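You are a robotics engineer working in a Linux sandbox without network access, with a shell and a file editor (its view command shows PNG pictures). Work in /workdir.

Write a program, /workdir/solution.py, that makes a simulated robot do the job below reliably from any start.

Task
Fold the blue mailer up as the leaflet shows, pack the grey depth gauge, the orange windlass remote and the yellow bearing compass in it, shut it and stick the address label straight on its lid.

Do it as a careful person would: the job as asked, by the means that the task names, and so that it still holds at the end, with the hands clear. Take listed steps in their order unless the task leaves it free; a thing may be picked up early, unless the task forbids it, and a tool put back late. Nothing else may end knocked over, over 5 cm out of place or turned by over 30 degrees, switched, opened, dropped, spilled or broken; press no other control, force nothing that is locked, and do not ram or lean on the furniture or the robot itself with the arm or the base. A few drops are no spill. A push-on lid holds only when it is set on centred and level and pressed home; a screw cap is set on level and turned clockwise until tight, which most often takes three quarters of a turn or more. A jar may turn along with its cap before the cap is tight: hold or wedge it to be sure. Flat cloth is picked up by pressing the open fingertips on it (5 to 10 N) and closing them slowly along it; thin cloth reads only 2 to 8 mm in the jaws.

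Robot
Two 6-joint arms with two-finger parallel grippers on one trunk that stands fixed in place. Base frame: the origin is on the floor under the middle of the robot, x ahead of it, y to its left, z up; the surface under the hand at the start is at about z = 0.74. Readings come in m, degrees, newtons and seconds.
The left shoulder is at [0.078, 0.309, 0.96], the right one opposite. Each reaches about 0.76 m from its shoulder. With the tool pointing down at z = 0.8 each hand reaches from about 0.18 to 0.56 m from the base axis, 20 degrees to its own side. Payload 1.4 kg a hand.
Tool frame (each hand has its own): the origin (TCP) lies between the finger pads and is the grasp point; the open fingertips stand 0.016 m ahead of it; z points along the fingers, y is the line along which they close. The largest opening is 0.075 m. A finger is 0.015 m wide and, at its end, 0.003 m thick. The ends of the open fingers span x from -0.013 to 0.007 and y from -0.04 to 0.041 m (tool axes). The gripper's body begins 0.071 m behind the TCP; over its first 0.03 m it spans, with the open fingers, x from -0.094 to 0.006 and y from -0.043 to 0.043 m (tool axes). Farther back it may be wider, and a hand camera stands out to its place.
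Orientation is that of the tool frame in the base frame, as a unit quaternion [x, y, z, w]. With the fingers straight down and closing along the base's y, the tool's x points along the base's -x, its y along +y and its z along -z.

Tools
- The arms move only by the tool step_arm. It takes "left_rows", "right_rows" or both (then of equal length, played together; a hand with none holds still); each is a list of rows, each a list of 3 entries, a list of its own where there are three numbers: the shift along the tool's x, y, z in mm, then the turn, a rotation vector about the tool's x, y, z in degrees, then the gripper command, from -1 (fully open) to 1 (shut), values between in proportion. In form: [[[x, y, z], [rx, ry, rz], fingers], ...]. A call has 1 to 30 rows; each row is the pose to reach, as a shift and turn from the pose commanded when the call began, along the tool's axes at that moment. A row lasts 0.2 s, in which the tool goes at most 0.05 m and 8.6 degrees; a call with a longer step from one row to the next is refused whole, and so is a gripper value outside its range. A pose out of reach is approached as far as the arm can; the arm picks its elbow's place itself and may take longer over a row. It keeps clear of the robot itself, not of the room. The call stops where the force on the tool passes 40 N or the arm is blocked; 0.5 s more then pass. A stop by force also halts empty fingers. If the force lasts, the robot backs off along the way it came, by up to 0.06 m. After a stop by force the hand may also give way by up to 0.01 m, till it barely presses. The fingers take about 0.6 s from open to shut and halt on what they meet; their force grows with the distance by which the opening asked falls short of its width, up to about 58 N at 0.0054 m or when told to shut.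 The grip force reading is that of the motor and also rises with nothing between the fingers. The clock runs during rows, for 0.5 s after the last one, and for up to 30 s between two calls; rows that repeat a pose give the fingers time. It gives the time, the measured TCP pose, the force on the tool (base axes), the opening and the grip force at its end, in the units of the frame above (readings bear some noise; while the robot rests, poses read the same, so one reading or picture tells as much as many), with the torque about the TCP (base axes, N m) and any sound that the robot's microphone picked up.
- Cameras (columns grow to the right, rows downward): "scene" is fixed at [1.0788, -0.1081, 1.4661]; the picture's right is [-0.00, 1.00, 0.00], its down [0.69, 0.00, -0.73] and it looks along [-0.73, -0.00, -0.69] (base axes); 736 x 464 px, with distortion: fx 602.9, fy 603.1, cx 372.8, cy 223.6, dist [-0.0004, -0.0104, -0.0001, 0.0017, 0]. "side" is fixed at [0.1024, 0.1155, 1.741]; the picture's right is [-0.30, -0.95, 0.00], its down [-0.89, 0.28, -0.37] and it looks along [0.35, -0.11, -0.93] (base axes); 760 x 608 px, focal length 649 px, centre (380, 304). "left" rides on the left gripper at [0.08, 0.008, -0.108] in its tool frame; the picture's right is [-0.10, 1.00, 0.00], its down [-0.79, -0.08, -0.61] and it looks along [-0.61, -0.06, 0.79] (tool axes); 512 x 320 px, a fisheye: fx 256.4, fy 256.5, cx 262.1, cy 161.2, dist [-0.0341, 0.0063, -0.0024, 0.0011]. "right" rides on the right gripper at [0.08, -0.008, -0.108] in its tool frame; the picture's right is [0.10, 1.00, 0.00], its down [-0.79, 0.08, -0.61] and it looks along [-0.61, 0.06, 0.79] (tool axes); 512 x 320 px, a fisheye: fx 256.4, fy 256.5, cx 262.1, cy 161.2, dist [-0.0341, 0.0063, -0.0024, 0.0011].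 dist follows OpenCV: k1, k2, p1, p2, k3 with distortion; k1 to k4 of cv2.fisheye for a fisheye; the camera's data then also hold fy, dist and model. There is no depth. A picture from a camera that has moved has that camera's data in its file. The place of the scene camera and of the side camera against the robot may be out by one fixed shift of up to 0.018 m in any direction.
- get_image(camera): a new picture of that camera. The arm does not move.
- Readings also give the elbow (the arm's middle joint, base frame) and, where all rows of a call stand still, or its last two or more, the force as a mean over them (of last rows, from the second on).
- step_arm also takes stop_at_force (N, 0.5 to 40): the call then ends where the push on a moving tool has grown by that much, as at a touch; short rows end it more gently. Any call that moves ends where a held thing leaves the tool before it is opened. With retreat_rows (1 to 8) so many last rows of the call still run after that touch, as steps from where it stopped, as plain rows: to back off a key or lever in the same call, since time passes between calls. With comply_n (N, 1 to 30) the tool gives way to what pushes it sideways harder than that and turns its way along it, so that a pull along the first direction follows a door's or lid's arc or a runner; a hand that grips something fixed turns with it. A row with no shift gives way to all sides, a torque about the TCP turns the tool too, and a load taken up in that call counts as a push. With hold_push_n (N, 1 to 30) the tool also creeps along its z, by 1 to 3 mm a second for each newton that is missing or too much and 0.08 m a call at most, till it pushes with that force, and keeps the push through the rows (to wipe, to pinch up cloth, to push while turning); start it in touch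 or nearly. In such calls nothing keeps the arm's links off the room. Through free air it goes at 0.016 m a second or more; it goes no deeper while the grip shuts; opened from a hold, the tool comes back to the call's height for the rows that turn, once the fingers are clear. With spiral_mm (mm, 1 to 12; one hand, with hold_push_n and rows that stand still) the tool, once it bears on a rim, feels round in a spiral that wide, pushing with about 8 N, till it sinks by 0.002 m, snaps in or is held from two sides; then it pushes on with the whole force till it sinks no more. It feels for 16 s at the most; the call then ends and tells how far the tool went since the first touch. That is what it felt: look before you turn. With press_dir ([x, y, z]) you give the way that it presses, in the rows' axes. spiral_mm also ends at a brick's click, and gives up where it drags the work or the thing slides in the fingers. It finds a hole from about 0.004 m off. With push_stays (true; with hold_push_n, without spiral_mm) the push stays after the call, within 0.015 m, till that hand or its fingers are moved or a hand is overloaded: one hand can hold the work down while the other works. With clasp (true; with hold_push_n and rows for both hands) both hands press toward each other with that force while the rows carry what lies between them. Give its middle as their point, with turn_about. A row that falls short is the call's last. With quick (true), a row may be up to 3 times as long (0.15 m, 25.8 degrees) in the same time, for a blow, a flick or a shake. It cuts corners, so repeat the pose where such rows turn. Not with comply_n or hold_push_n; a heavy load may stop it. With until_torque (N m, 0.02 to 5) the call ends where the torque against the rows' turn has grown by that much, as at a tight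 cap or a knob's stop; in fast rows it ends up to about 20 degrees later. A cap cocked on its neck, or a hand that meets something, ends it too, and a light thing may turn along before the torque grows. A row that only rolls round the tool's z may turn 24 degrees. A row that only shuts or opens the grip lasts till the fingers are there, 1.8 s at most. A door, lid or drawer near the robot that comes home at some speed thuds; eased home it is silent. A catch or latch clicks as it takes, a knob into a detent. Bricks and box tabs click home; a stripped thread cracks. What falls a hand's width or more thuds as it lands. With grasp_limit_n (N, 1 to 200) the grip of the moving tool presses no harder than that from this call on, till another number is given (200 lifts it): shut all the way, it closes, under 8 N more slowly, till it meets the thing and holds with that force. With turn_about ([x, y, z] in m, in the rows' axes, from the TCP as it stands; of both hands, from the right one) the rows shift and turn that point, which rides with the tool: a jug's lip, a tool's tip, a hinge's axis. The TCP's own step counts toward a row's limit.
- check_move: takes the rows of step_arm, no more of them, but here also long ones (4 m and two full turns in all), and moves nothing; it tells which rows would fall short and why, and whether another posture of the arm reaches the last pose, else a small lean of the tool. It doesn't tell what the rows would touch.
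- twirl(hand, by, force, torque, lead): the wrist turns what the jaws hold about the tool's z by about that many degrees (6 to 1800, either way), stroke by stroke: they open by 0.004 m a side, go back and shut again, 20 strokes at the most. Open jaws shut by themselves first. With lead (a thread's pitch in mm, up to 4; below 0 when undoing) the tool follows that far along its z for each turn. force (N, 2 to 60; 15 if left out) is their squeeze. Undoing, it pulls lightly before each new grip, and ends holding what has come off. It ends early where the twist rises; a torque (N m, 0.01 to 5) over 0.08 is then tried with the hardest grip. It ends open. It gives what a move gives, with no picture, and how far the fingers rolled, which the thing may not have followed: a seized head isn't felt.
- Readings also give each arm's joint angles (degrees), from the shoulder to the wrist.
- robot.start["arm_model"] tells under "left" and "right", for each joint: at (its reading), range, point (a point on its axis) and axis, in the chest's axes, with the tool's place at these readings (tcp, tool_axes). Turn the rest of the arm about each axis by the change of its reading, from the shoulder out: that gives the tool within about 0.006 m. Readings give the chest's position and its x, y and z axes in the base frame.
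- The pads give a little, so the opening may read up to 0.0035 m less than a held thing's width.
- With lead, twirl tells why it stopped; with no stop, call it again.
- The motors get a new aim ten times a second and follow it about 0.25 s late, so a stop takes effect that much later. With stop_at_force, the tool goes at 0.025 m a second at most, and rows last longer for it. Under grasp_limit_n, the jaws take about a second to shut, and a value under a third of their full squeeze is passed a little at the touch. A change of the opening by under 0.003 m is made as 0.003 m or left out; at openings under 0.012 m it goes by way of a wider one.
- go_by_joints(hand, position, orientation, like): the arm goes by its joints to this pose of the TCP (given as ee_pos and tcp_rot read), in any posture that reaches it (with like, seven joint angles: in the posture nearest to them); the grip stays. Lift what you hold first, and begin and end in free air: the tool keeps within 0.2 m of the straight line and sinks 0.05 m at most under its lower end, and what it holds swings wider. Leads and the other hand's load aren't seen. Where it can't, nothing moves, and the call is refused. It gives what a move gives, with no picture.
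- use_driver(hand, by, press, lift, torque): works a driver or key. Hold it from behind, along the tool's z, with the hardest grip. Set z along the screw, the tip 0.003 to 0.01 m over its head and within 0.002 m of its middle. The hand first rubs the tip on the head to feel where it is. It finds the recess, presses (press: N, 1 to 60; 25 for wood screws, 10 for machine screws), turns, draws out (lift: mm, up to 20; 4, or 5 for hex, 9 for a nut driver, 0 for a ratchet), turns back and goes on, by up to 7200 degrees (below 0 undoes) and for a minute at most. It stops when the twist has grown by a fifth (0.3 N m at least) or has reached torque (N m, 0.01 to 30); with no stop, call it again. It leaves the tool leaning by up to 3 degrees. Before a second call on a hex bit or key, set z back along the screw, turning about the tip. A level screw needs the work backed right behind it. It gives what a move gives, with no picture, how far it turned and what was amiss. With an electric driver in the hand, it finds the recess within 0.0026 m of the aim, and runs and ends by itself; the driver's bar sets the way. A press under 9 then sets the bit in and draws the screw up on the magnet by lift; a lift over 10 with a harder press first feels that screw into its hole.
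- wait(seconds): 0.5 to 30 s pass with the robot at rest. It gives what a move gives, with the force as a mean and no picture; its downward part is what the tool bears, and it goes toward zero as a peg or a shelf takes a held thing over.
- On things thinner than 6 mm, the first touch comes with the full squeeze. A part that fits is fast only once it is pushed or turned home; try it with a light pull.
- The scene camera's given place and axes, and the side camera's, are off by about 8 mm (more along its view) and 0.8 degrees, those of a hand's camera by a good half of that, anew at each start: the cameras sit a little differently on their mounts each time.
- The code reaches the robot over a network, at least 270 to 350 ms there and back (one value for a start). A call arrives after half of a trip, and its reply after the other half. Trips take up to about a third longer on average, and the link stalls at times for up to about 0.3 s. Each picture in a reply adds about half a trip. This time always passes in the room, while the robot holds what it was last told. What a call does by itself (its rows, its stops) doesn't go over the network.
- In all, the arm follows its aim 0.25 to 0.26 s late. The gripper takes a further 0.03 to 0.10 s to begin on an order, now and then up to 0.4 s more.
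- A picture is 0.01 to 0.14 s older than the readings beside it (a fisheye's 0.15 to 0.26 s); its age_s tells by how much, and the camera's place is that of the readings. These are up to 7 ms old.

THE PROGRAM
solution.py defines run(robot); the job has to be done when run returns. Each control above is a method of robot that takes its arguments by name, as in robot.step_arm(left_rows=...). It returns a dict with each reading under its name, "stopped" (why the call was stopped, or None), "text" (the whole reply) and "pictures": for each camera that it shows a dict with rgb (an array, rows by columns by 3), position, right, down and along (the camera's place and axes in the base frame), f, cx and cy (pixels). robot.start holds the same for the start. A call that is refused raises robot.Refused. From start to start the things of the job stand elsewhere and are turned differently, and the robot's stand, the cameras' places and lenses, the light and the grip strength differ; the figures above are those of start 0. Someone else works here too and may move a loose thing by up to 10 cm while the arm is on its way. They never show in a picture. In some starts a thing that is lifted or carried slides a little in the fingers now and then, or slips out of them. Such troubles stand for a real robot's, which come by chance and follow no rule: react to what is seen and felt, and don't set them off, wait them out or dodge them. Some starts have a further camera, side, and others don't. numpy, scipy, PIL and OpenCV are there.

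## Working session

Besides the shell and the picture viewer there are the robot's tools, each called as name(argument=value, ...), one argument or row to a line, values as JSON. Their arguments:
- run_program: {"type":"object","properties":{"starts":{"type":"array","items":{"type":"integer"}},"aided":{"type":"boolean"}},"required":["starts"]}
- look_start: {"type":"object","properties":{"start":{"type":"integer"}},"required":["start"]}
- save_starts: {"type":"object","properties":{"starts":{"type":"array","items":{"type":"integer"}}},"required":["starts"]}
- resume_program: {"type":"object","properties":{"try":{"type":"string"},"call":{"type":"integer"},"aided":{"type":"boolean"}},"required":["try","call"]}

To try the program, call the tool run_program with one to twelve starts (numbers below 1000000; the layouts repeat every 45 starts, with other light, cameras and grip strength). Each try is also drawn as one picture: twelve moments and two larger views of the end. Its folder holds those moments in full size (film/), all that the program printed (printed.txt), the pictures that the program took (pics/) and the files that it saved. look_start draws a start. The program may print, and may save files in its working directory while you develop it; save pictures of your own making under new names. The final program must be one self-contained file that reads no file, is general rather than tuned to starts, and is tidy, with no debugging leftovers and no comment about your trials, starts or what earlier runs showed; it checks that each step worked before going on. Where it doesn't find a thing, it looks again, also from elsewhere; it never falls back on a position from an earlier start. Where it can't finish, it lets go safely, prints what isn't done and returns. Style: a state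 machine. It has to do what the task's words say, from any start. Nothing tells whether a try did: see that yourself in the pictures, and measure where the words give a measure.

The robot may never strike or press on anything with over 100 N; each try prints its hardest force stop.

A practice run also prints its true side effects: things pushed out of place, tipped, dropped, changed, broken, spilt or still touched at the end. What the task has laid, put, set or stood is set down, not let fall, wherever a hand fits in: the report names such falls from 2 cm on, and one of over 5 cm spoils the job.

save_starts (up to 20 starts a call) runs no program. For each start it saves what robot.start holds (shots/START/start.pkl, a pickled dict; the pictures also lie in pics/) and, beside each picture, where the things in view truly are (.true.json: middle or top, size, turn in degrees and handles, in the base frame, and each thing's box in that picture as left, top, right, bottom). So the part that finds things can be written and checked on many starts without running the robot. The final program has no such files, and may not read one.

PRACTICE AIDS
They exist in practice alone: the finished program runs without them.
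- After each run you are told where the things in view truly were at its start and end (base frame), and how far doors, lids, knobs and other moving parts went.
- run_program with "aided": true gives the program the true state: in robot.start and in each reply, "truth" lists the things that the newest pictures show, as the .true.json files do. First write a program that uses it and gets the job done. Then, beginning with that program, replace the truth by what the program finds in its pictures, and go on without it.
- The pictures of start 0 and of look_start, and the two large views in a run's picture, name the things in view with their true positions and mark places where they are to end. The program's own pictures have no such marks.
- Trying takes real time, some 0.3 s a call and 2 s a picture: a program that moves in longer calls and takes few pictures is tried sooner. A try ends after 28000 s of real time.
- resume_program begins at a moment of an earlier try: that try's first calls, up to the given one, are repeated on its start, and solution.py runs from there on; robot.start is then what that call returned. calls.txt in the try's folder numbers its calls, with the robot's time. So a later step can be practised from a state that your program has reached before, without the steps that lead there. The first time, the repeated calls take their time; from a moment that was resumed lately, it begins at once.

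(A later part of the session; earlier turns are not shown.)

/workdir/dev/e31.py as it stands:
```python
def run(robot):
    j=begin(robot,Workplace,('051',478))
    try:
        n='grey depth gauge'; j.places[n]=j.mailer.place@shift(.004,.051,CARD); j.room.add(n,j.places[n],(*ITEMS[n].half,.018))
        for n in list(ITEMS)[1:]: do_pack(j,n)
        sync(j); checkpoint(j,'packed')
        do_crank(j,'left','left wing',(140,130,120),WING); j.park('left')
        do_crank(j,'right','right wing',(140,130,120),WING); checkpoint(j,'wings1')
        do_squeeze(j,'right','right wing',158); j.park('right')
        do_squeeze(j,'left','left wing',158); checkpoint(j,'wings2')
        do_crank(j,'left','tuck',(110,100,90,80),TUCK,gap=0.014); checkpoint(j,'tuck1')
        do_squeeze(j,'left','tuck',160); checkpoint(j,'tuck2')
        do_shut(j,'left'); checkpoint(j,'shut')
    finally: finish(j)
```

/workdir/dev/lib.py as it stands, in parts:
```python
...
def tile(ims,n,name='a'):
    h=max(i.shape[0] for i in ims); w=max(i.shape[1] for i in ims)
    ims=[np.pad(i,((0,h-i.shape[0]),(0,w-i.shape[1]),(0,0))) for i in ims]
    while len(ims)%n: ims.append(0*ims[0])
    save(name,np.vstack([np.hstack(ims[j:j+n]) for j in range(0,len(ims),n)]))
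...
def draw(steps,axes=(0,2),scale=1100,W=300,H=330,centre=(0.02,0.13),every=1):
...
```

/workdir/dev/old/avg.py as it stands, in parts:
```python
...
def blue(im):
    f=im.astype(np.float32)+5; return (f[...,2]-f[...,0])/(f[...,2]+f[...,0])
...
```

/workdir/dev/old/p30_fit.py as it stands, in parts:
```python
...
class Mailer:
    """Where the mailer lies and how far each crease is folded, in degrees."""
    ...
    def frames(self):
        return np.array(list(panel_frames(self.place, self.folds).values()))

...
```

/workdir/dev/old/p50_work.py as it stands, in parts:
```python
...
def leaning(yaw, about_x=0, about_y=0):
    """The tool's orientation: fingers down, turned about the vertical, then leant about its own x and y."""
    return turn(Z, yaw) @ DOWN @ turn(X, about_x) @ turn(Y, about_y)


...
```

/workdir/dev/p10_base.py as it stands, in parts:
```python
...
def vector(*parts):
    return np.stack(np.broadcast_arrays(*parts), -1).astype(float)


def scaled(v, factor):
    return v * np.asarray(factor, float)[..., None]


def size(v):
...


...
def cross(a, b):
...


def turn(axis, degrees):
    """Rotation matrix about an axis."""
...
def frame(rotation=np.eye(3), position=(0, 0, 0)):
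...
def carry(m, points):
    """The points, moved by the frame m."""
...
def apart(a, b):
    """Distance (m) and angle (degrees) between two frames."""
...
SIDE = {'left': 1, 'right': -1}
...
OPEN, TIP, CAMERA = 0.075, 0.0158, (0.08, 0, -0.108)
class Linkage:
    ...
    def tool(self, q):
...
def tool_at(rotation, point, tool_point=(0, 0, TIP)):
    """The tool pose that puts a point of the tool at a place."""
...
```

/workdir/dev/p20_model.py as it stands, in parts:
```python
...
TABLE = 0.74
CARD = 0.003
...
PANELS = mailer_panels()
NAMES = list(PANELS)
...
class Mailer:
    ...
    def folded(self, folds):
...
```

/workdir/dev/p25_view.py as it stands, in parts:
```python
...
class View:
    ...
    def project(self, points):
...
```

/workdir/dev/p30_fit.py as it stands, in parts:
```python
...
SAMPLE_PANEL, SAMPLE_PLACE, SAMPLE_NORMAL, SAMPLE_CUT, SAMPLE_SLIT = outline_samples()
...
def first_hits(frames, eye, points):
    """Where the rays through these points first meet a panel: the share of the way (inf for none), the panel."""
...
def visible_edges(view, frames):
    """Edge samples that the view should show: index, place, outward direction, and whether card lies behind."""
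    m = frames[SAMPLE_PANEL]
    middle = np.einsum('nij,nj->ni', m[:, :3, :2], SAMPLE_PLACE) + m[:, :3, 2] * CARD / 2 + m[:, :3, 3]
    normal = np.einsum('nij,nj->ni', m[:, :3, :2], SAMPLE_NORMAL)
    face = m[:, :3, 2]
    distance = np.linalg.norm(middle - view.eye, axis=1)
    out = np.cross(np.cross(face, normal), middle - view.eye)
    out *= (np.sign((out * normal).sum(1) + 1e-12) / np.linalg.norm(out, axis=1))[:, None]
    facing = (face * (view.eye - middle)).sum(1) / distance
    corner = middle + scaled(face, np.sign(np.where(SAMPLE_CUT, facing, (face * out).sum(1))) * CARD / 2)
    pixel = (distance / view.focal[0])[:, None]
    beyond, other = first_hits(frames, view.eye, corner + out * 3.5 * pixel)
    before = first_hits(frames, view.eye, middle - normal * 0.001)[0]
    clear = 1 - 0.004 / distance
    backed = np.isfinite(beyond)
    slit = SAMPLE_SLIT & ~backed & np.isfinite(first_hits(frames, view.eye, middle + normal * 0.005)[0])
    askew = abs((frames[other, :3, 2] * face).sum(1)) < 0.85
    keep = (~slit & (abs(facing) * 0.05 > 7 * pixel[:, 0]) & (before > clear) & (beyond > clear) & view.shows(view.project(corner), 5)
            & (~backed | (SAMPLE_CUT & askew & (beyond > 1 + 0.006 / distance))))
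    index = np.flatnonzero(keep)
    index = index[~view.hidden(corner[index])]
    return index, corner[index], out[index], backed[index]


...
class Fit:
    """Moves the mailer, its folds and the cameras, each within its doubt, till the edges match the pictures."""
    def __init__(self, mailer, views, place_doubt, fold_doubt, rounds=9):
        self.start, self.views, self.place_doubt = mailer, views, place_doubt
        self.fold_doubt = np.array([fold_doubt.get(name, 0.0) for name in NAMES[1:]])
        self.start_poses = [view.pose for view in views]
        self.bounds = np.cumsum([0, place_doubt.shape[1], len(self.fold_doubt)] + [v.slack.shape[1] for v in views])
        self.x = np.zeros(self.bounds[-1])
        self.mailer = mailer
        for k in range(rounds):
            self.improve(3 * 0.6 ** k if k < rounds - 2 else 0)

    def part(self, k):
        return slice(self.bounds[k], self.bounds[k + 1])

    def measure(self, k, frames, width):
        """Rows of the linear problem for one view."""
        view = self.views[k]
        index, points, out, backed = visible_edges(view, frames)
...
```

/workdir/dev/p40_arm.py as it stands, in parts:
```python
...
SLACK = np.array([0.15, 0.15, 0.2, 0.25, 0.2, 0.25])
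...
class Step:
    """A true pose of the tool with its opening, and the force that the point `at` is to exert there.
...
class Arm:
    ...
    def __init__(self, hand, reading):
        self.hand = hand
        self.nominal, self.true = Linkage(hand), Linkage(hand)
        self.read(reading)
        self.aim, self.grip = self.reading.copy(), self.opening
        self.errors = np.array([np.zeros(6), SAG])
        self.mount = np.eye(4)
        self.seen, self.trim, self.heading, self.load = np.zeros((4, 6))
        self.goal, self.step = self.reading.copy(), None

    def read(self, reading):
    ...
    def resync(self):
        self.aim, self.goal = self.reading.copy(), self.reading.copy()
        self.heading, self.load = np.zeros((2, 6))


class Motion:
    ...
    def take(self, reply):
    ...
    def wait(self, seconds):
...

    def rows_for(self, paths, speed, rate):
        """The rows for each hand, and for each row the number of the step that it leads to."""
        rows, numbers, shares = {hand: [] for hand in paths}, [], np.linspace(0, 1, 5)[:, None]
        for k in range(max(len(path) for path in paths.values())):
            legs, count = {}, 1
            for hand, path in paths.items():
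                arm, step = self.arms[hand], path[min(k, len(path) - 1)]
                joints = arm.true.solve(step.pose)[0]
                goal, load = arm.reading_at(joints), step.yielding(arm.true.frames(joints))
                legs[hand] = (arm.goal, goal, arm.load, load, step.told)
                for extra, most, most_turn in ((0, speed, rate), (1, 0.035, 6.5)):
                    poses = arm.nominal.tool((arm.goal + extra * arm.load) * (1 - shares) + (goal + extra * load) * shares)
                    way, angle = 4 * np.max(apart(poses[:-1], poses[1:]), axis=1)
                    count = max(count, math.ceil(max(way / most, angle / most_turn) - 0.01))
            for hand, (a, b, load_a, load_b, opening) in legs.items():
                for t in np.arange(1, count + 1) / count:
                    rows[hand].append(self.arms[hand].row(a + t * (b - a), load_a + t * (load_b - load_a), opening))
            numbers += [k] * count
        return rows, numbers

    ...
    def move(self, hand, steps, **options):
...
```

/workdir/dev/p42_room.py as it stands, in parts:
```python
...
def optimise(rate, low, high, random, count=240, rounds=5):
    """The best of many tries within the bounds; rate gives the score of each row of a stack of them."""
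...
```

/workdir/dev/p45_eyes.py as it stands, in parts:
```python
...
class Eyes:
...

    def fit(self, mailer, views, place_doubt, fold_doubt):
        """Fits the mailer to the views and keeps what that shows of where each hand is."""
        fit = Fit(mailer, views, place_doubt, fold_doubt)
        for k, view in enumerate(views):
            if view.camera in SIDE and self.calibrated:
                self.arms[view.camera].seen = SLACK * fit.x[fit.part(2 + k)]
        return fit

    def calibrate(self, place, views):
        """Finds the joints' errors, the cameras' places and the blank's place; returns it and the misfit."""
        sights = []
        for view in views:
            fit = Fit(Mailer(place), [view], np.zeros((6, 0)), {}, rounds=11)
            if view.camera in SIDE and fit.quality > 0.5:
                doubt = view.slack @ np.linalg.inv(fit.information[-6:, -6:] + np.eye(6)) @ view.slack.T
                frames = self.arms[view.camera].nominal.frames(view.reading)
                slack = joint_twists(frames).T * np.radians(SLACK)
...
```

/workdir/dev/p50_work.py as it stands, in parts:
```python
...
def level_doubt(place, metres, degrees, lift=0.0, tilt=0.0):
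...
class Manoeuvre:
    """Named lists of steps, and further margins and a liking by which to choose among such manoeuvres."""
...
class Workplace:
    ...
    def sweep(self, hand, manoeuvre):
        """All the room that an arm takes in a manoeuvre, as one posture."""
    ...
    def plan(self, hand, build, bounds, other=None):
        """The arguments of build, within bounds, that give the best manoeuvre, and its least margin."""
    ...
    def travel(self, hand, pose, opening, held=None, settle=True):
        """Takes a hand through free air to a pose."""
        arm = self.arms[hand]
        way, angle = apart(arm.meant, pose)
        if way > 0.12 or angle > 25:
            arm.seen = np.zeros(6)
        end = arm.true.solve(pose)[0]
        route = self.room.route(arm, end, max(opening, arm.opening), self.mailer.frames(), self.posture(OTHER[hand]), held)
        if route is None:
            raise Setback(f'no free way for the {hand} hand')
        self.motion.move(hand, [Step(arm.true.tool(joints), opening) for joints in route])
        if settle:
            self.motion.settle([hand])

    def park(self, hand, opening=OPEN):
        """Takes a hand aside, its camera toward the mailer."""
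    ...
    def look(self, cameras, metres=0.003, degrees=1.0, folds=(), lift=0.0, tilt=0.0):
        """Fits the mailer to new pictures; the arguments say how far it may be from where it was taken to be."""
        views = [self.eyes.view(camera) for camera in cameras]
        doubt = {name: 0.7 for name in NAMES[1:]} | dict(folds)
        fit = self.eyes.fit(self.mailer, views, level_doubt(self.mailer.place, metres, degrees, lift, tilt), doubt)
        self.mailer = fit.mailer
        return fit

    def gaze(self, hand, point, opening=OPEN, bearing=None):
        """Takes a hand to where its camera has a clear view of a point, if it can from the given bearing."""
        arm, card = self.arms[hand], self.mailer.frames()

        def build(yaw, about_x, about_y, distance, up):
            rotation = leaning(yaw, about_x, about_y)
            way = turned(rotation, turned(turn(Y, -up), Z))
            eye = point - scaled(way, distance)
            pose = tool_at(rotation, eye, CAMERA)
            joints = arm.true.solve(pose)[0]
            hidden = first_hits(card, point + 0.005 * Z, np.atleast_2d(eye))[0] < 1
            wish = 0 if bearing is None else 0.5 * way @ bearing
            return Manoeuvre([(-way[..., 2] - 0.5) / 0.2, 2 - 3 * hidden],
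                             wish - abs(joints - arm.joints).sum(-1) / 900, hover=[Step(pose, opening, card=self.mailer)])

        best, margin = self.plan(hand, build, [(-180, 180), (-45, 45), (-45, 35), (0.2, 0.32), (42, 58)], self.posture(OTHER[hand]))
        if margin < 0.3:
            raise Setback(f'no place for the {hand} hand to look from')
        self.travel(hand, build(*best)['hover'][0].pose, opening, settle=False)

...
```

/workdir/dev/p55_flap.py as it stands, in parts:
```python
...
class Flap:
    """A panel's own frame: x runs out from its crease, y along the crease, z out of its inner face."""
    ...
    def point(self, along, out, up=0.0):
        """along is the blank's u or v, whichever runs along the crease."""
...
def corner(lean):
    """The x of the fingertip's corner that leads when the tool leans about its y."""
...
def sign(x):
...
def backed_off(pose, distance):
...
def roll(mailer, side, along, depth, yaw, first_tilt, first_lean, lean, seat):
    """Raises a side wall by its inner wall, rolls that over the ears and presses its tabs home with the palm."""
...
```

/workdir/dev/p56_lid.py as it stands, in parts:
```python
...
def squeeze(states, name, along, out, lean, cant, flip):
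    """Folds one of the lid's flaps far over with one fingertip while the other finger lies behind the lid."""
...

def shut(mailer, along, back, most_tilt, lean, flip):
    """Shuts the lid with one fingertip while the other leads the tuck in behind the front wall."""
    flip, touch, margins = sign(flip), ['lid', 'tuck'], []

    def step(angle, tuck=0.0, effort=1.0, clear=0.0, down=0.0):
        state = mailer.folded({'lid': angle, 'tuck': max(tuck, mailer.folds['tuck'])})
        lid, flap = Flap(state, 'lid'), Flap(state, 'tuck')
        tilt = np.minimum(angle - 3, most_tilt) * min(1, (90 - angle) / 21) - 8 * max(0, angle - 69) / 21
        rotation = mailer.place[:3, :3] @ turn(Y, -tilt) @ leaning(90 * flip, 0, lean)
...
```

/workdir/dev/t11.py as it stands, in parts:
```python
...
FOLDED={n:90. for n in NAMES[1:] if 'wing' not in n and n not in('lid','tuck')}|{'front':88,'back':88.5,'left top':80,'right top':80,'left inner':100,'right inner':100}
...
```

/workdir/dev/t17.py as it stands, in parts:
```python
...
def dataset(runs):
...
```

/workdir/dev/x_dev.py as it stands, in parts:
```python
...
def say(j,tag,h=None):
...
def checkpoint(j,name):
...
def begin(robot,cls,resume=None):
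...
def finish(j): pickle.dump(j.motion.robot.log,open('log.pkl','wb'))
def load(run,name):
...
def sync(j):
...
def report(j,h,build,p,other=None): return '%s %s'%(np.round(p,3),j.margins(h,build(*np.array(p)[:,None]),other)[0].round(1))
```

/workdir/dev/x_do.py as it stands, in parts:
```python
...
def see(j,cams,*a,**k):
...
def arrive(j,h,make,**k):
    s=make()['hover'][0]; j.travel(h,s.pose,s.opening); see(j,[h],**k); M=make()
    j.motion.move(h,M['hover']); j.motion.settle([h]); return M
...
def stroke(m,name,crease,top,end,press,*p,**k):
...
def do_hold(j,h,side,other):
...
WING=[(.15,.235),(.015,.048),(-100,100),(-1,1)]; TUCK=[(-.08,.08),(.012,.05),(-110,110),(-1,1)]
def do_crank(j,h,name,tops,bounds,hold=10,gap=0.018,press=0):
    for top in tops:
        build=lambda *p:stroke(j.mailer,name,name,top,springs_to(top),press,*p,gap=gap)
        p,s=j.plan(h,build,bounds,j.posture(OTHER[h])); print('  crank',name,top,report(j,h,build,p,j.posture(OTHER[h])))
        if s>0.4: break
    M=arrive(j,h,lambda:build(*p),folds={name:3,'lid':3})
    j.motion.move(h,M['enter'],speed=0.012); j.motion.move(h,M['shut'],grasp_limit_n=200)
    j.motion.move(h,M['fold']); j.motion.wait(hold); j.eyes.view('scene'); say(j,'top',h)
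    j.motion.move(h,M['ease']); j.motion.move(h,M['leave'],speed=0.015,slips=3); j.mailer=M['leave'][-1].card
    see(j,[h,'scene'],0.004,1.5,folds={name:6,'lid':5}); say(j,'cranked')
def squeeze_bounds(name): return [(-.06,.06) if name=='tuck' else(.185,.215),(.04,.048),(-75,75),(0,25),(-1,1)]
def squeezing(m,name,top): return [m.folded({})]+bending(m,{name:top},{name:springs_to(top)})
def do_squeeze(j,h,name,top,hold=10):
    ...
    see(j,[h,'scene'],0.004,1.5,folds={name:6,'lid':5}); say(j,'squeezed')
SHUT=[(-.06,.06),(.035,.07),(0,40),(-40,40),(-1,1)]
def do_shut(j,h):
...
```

View /workdir/v/a.png

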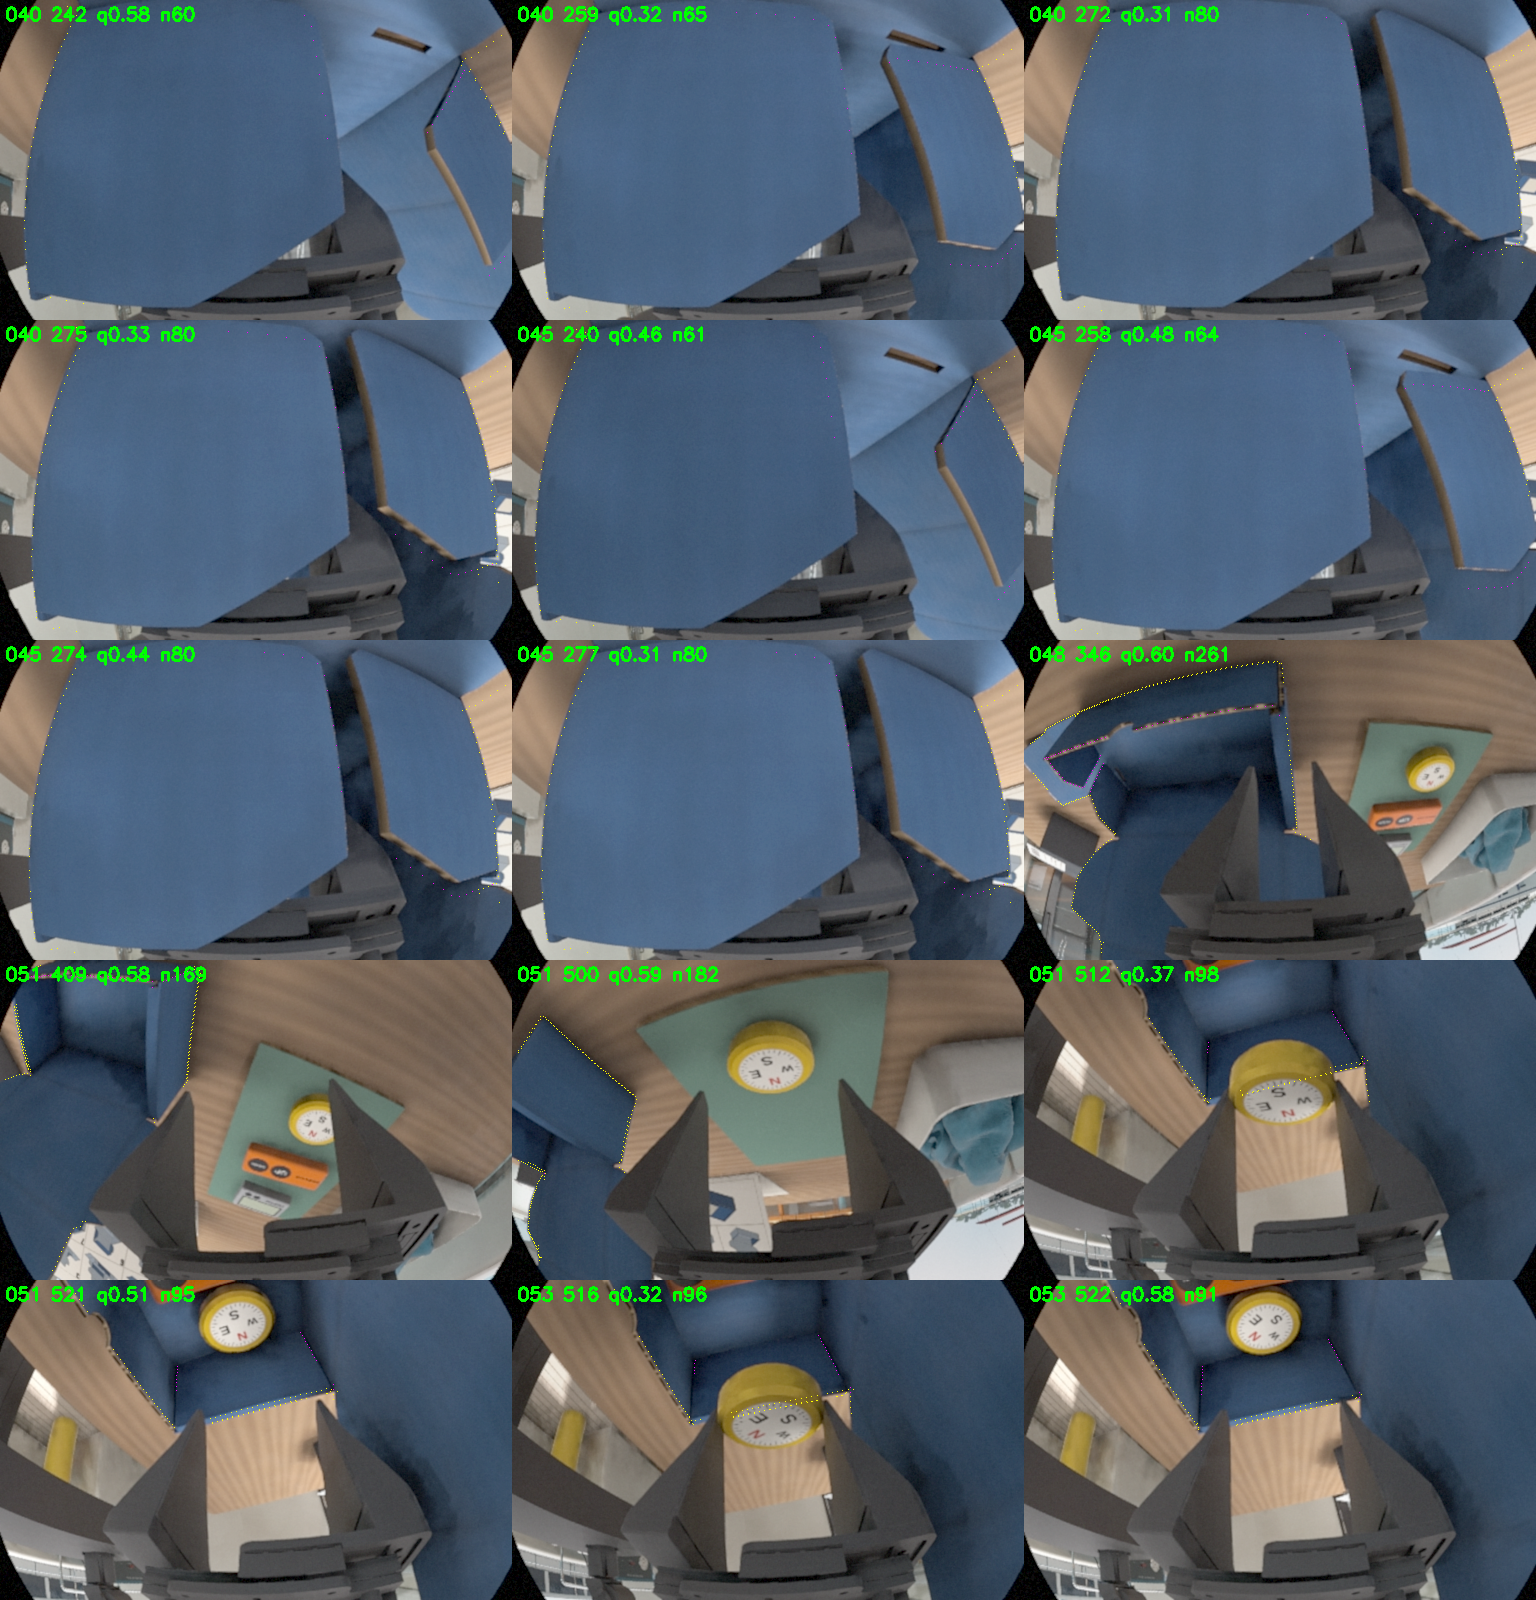

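```bash
cd /workdir/dev; python3 - <<'E'
s=open('p30_fit.py').read()
s=s.replace("""    slit = SAMPLE_SLIT & ~backed & np.isfinite(first_hits(frames, view.eye, middle + normal * 0.005)[0])
""","""    beside = np.where(SAMPLE_SLIT[:, None], normal * 0.005, out * 0.0007)
    slit = ~backed & np.isfinite(first_hits(frames, view.eye, middle + beside)[0])
""")
s=s.replace("keep = (~slit & (abs(facing)","keep = (~slit & (distance > 0.06) & (abs(facing)")
s+='''

def panel_loops():
    """The panels' outlines with their long sides cut up, for lenses that bend them: panel and place of each point."""
    rows = [(index, *(a + t * (b - a)), CARD / 2) for index, (_, _, _, outline) in enumerate(PANELS.values())
            for a, b in zip(outline, np.roll(outline, -1, 0)) for t in np.arange(0, 1, 1 / math.ceil(size(b - a) / 0.05))]
    rows = np.array(rows)
    return rows[:, 0].astype(int), rows[:, 1:]


LOOP_PANEL, LOOP_PLACE = panel_loops()


def coverage(views, mailers):
    """For each of the mailers: by how much its silhouettes in the views cover more blue than other colours."""
    points = np.array([carry(mailer.frames()[LOOP_PANEL], LOOP_PLACE) for mailer in mailers])
    scores, cuts = np.zeros(len(mailers)), np.flatnonzero(np.diff(LOOP_PANEL)) + 1
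    for view in views:
        evidence = cv2.resize(view.evidence(['blue'], ['wood', 'green', 'grey', 'dark', 'white']), None, fx=1 / 3, fy=1 / 3,
                              interpolation=cv2.INTER_AREA)
        area = (3 * max(size(points.mean((0, 1)) - view.eye), 0.2) / view.focal[0]) ** 2
        for k, pixels in enumerate(np.clip((view.project(points) - 1) / 3, -3000, 3000)):
            mask = np.zeros(evidence.shape, np.uint8)
            for loop in np.split((8 * pixels).astype(np.int32), cuts):
                cv2.fillPoly(mask, [loop], 1, shift=3)
            scores[k] += area * evidence[mask > 0].sum()
    return scores


def seek(views, mailer, metres, degrees, ranges, random):
    """The mailer, moved so far at the most and with folds within their ranges, that best covers the blue."""
    def guess(x, y, yaw, *folds):
        return Mailer(mailer.place @ frame(turn(Z, yaw), (x, y, 0)), mailer.folds | dict(zip(ranges, folds)))

    bounds = [(-metres, metres)] * 2 + [(-degrees, degrees)] + list(ranges.values())
    best = optimise(lambda tries: coverage(views, [guess(*row) for row in tries]), *zip(*bounds), random, 90, 9)[0]
    return guess(*best)
'''
open('p30_fit.py','w').write(s)
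E
python3 t17.py 040 045 048 051 053 > /tmp/a0 2>&1 &
cat > t19.py <<'E'
from t17 import *
rnd=np.random.default_rng(0); k=0
for run,n,j,V,m in dataset(sys.argv[1:]):
    if len(V)<2: continue
    d=frame(turn(Z,rnd.uniform(-25,25)),(*rnd.uniform(-.07,.07,2),0)); t0=time.time()
    g=seek(V,Mailer(m.place@d,m.folds),.1,35,{},rnd); t1=time.time()
    f=Fit(g,V,level_doubt(g.place,.005,2.5),{k:1 for k in NAMES[1:]})
    print(run,n,[v.camera for v in V],'seek %.1f %.1f'%(apart(g.place,m.place)[0]*1000,apart(g.place,m.place)[1]),'fit %.1f %.1f q %.2f'%(apart(f.mailer.place,m.place)[0]*1000,apart(f.mailer.place,m.place)[1],f.quality),'t %.1f %.1f'%(t1-t0,time.time()-t1),coverage(V,[m,g,f.mailer])*1000)
E
python3 t19.py 040 048 051 053; wait; cat /tmp/a0
```

```text
040 242 ['scene', 'left'] seek 7.5 1.3 fit 1.5 0.1 q 0.71 t 0.5 0.1 [74.249 81.42  73.656]
040 246 ['right', 'scene'] seek 4.1 0.6 fit 1.3 0.3 q 0.76 t 0.5 0.1 [89.96  91.282 90.073]
040 259 ['scene', 'left'] seek 8.5 1.0 fit 3.4 0.4 q 0.63 t 0.4 0.1 [79.562 86.967 82.152]
040 263 ['right', 'scene'] seek 4.4 0.1 fit 1.7 0.3 q 0.80 t 0.4 0.1 [70.015 71.308 69.774]
040 272 ['scene', 'left'] seek 7.2 1.0 fit 5.5 0.1 q 0.67 t 0.6 0.1 [82.524 89.663 87.672]
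040 275 ['scene', 'left'] seek 7.5 1.6 fit 6.0 0.2 q 0.71 t 0.4 0.1 [82.741 88.828 88.287]
048 335 ['left', 'right', 'scene'] seek 3.5 0.6 fit 2.3 0.3 q 0.75 t 0.5 0.7 [115.62  116.421 116.853]
048 346 ['left', 'right', 'scene'] seek 2.7 1.0 fit 1.1 0.2 q 0.72 t 0.6 0.4 [110.956 111.341 111.58 ]
051 409 ['left', 'right', 'scene'] seek 1.6 0.4 fit 0.6 0.1 q 0.78 t 0.5 0.2 [96.609 97.069 97.313]
051 435 ['left', 'scene'] seek 0.4 1.3 fit 3.4 0.1 q 0.81 t 0.5 0.1 [40.884 41.13  41.208]
051 452 ['left', 'scene'] seek 3.5 0.6 fit 1.9 0.1 q 0.79 t 0.7 0.3 [40.704 40.466 41.1  ]
051 472 ['left', 'scene'] seek 2.2 0.8 fit 0.4 0.2 q 0.75 t 0.4 0.1 [60.232 60.118 60.298]
051 491 ['left', 'scene'] seek 1.6 0.1 fit 0.5 0.0 q 0.77 t 0.5 0.1 [61.982 61.837 62.21 ]
051 512 ['left', 'scene'] seek 0.3 1.0 fit 0.8 0.2 q 0.72 t 0.4 0.1 [70.981 71.055 70.974]
053 493 ['left', 'scene'] seek 0.9 0.5 fit 0.2 0.2 q 0.80 t 0.4 0.1 [53.804 53.709 54.08 ]
053 516 ['left', 'scene'] seek 1.2 2.0 fit 0.4 0.2 q 0.68 t 0.4 0.1 [70.812 70.869 70.655]
053 522 ['left', 'scene'] seek 2.2 0.2 fit 0.9 0.3 q 0.76 t 0.4 0.1 [68.956 69.059 69.111]
053 541 ['left', 'scene'] seek 2.7 0.4 fit 1.6 0.3 q 0.79 t 0.5 0.2 [72.572 72.929 72.942]
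053 557 ['right', 'scene'] seek 2.1 1.3 fit 1.3 0.1 q 0.81 t 0.5 0.3 [62.041 62.273 62.555]
053 577 ['right', 'scene'] seek 1.0 1.1 fit 0.7 0.2 q 0.85 t 0.7 0.2 [52.813 53.062 53.055]
053 598 ['left', 'scene'] seek 1.8 0.7 fit 1.1 0.1 q 0.74 t 0.5 0.1 [52.523 53.196 52.766]
scene 91 q [0.753 0.787 0.808 0.824] xy [-0.975  0.006] [1.144 0.294] fold [1.241 2.089 4.984] n [234. 290.]
right 18 q [0.769 0.817 0.834 0.85 ] xy [0.104 0.855] [0.823 0.883] fold [0.52  1.657 2.223] n [ 86.55 117.5 ]
left 46 q [0.    0.241 0.654 0.745] xy [-0.693  0.361] [2.117 0.895] fold [0.638 1.485 1.57 ] n [ 0.  72.5]
```

```bash
cd /workdir/dev; python3 - <<'E'
s=open('p50_work.py').read()
old=s[s.index("        fit = self.eyes.fit(self.mailer, views, level_doubt(self.mailer.place, metres"):s.index("    def gaze(")]
new='''        poses = [view.pose for view in views]
        fit = Fit(self.mailer, views, level_doubt(self.mailer.place, metres, degrees, lift, tilt), doubt)
        if fit.quality < 0.62:
            for view, pose in zip(views, poses):
                view.pose = pose
            guess = seek(views, self.mailer, 0.11, 35, {}, self.random)
            other = Fit(guess, views, level_doubt(guess.place, 0.005, 2.5, lift, tilt), doubt)
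            fit = other if other.quality > fit.quality + 0.1 else fit
        self.eyes.learn(fit)
        self.mailer = fit.mailer
        return fit

'''
s=s.replace(old,new)
s=s.replace("        way, angle = apart(arm.meant, pose)\n","        if arm.adrift:\n            self.motion.anchor(hand)\n        way, angle = apart(arm.meant, pose)\n")
open('p50_work.py','w').write(s)
s=open('p45_eyes.py').read()
old=s[s.index("    def fit(self"):s.index("    def calibrate(")]
new='''    def learn(self, fit):
        """Keeps what a fit shows of where each hand is."""
        for k, view in enumerate(fit.views):
            if view.camera in SIDE:
                self.arms[view.camera].seen = SLACK * fit.x[fit.part(2 + k)]

'''
s=s.replace(old,new); open('p45_eyes.py','w').write(s)
s=open('p40_arm.py').read()
s=s.replace("        self.goal, self.step = self.reading.copy(), None\n","        self.goal, self.step, self.adrift = self.reading.copy(), None, False\n")
s=s.replace("""        self.heading, self.load = np.zeros((2, 6))
""","""        self.heading, self.load = np.zeros((2, 6))
        self.adrift = True
""")
s=s.replace("""    def rows_for(self""",'''    def anchor(self, hand):
        """In free air: tells the robot outright where the arm is to be, so that both count their moves from there."""
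        arm = self.arms[hand]
        arm.resync()
        pose = arm.nominal.tool(arm.aim)
        self.take(self.robot.go_by_joints(hand=hand, position=pose[:3, 3].tolist(), like=self.reply[hand + '_joint angles'],
                                          orientation=Rotation.from_matrix(pose[:3, :3]).as_quat().tolist()))
        arm.trim, arm.adrift = np.zeros(6), False

    def rows_for(self''')
open('p40_arm.py','w').write(s)
s=open('p56_lid.py').read()
old=s[s.index("def shut("):]
new='''def shut(mailer, along, back, first_tilt, last_tilt, lean, flip):
    """Shuts the lid with one finger while the other leads the tuck in behind the front wall."""
    flip, touch, margins, rest = sign(flip), ['lid', 'tuck'], [], mailer.folds['lid']

    def step(angle, tuck=0.0, effort=1.0, clear=0.0, down=0.0):
        state = mailer.folded({'lid': angle, 'tuck': max(tuck, mailer.folds['tuck'])})
        lid, flap = Flap(state, 'lid'), Flap(state, 'tuck')
        tilt = (first_tilt + np.interp(angle, (35, 55), (0, 1)) * (last_tilt - first_tilt)
                - np.interp(angle, (69, 90), (0, 1)) * (last_tilt + 8))
        rotation = mailer.place[:3, :3] @ turn(Y, -tilt) @ leaning(90 * flip, 0, lean)
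        hooked, beyond = tilt > angle, np.interp(angle, (30, 52), (0, 1)) * (back - 0.025) + 0.025
        contact = lid.point(along, lid.length + np.where(hooked, CARD / 2, -beyond), -CARD / 2 - clear)
        across, opening = scaled(rotation[..., 1], flip), OPEN + 0 * back
        if tuck:
            gap, square = flap.point(along, 0, -CARD / 2) - contact, cross(across, flap.axes[:, 1])
            reach = -(gap * square).sum(-1) / (square @ flap.axes[:, 0])
            opening = ((gap + scaled(flap.axes[:, 0], np.minimum(reach, flap.length))) * across).sum(-1)
            margins.extend([(reach - 0.022) / 0.008, (0.046 + (69 - angle) * 0.002 - reach) / 0.008, (OPEN - opening) / 0.004])
        pose = tool_at(rotation, contact, vector(corner(lean), -flip * opening / 2, TIP - beyond * hooked))
        way = lid.axes[:, 2] - np.interp(angle, (20, 45, 70), (0.9, 0.4, 0)) * lid.axes[:, 0]
        force = scaled(way, effort * lid.moment / (lid.length - beyond * ~hooked)) - down * Z
        return Step(pose, opening, force, contact, state, touch)

    enter = step(rest, 0, 0, 0.008)
    parts = dict(
        hover=[Step(backed_off(enter.pose, 0.04), OPEN, card=mailer, touch=touch)], enter=[enter],
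        tip=[step(angle, 0, min(1, (angle - rest) / 30)) for angle in (10, 20, 30, 40, 48) if angle > rest],
        lead=[step(53, 108), step(58, 110), step(64, 110), step(69, 106)],
        press=[step(70), step(80), step(90), step(90, down=12)], leave=[step(90, 0, 0), step(90, 0, 0, 0.03)])
    return Manoeuvre([np.min(margins, 0)], -(lean / 60) ** 2 - (along / 0.1) ** 2 + first_tilt / 100, **parts)
'''
s=s.replace(old,new); open('p56_lid.py','w').write(s)
s=open('x_do.py').read()
s=s.replace("SHUT=[(-.06,.06),(.035,.07),(0,40),(-40,40),(-1,1)]","SHUT=[(-.06,.06),(.035,.07),(25,40),(0,35),(-30,30),(-1,1)]")
s=s.replace("j.travel(h,s.pose,s.opening); see(j,[h],**k)","j.travel(h,s.pose,s.opening); see(j,[h,'scene'],**k)")
s=s.replace("    j.motion.move(h,M['fold']); j.motion.wait(hold); j.eyes.view('scene'); say(j,'top',h)","    assert j.arms[h].opening>0.001\n    j.motion.move(h,M['fold']); j.motion.wait(hold); j.eyes.view('scene'); say(j,'top',h)")
s+='''
def merged(*sw):
    sw[0].balls=np.vstack([x.balls for x in sw]); sw[0].told=np.vstack([x.told for x in sw]); return sw[0]
def lid_sweep(j,h,names):
    sw=[]
    for name in names:
        build=lambda *p:stroke(j.mailer,name,name,95,55,0,*p)
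        p,s=j.plan(h,build,TUCK if name=='tuck' else WING); sw.append(j.sweep(h,build(*p)))
        build=lambda *p:squeeze(squeezing(j.mailer.folded({name:55}),name,160),name,*p)
        p,s=j.plan(h,build,squeeze_bounds(name)); sw.append(j.sweep(h,build(*p)))
    return merged(*sw)
'''
open('x_do.py','w').write(s)
E
cat > t15.py <<'E'
from t11 import *
P=frame(turn(Z,0),(.36,0,TABLE))
j=load('053','packed'); j.room.boxes={}; m=j.mailer=Mailer(P,FOLDED|{'tuck':92,'left wing':88,'right wing':88})
build=lambda *p:shut(m,*p); p,q=j.plan('left',build,SHUT); print(report(j,'left',build,p))
tile(draw(build(*p).steps,centre=(-.02,.15)),6)
E
python3 t15.py
cat > e32.py <<'E'
def run(robot):
    j=begin(robot,Workplace,('053','packed'))
    try:
        for h,a in j.arms.items():
            a.step=None; print(h,'before',a.reading-a.aim,a.trim); j.motion.anchor(h); print(' after',a.reading-a.aim)
        j.park('left'); see(j,['left','right','scene'],.005,2); sync(j)
        H=do_hold(j,'left','left',lid_sweep(j,'right',['right wing']))
        do_crank(j,'right','right wing',(110,100),WING); print([a.trim for a in j.arms.values()])
        do_squeeze(j,'right','right wing',158); j.park('right'); j.motion.move('left',H['leave']); j.park('left'); checkpoint(j,'wings1')
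        H=do_hold(j,'right','right',lid_sweep(j,'left',['left wing','tuck']))
        do_crank(j,'left','left wing',(110,100),WING)
        do_squeeze(j,'left','left wing',158); checkpoint(j,'wings2')
        do_crank(j,'left','tuck',(110,100,90,80),TUCK,gap=0.018); checkpoint(j,'tuck1')
        do_squeeze(j,'left','tuck',160); j.motion.move('right',H['leave']); j.park('right'); checkpoint(j,'tuck2')
        do_shut(j,'left'); checkpoint(j,'shut'); print([a.trim for a in j.arms.values()])
    finally: finish(j)
E
./mk.sh x_dev.py x_do.py e32.py
```

```text
[-0.     0.044 40.    21.521 -0.595 -1.   ] [2.  2.  2.  2.  2.  1.6 1.5]
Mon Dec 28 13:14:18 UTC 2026
```

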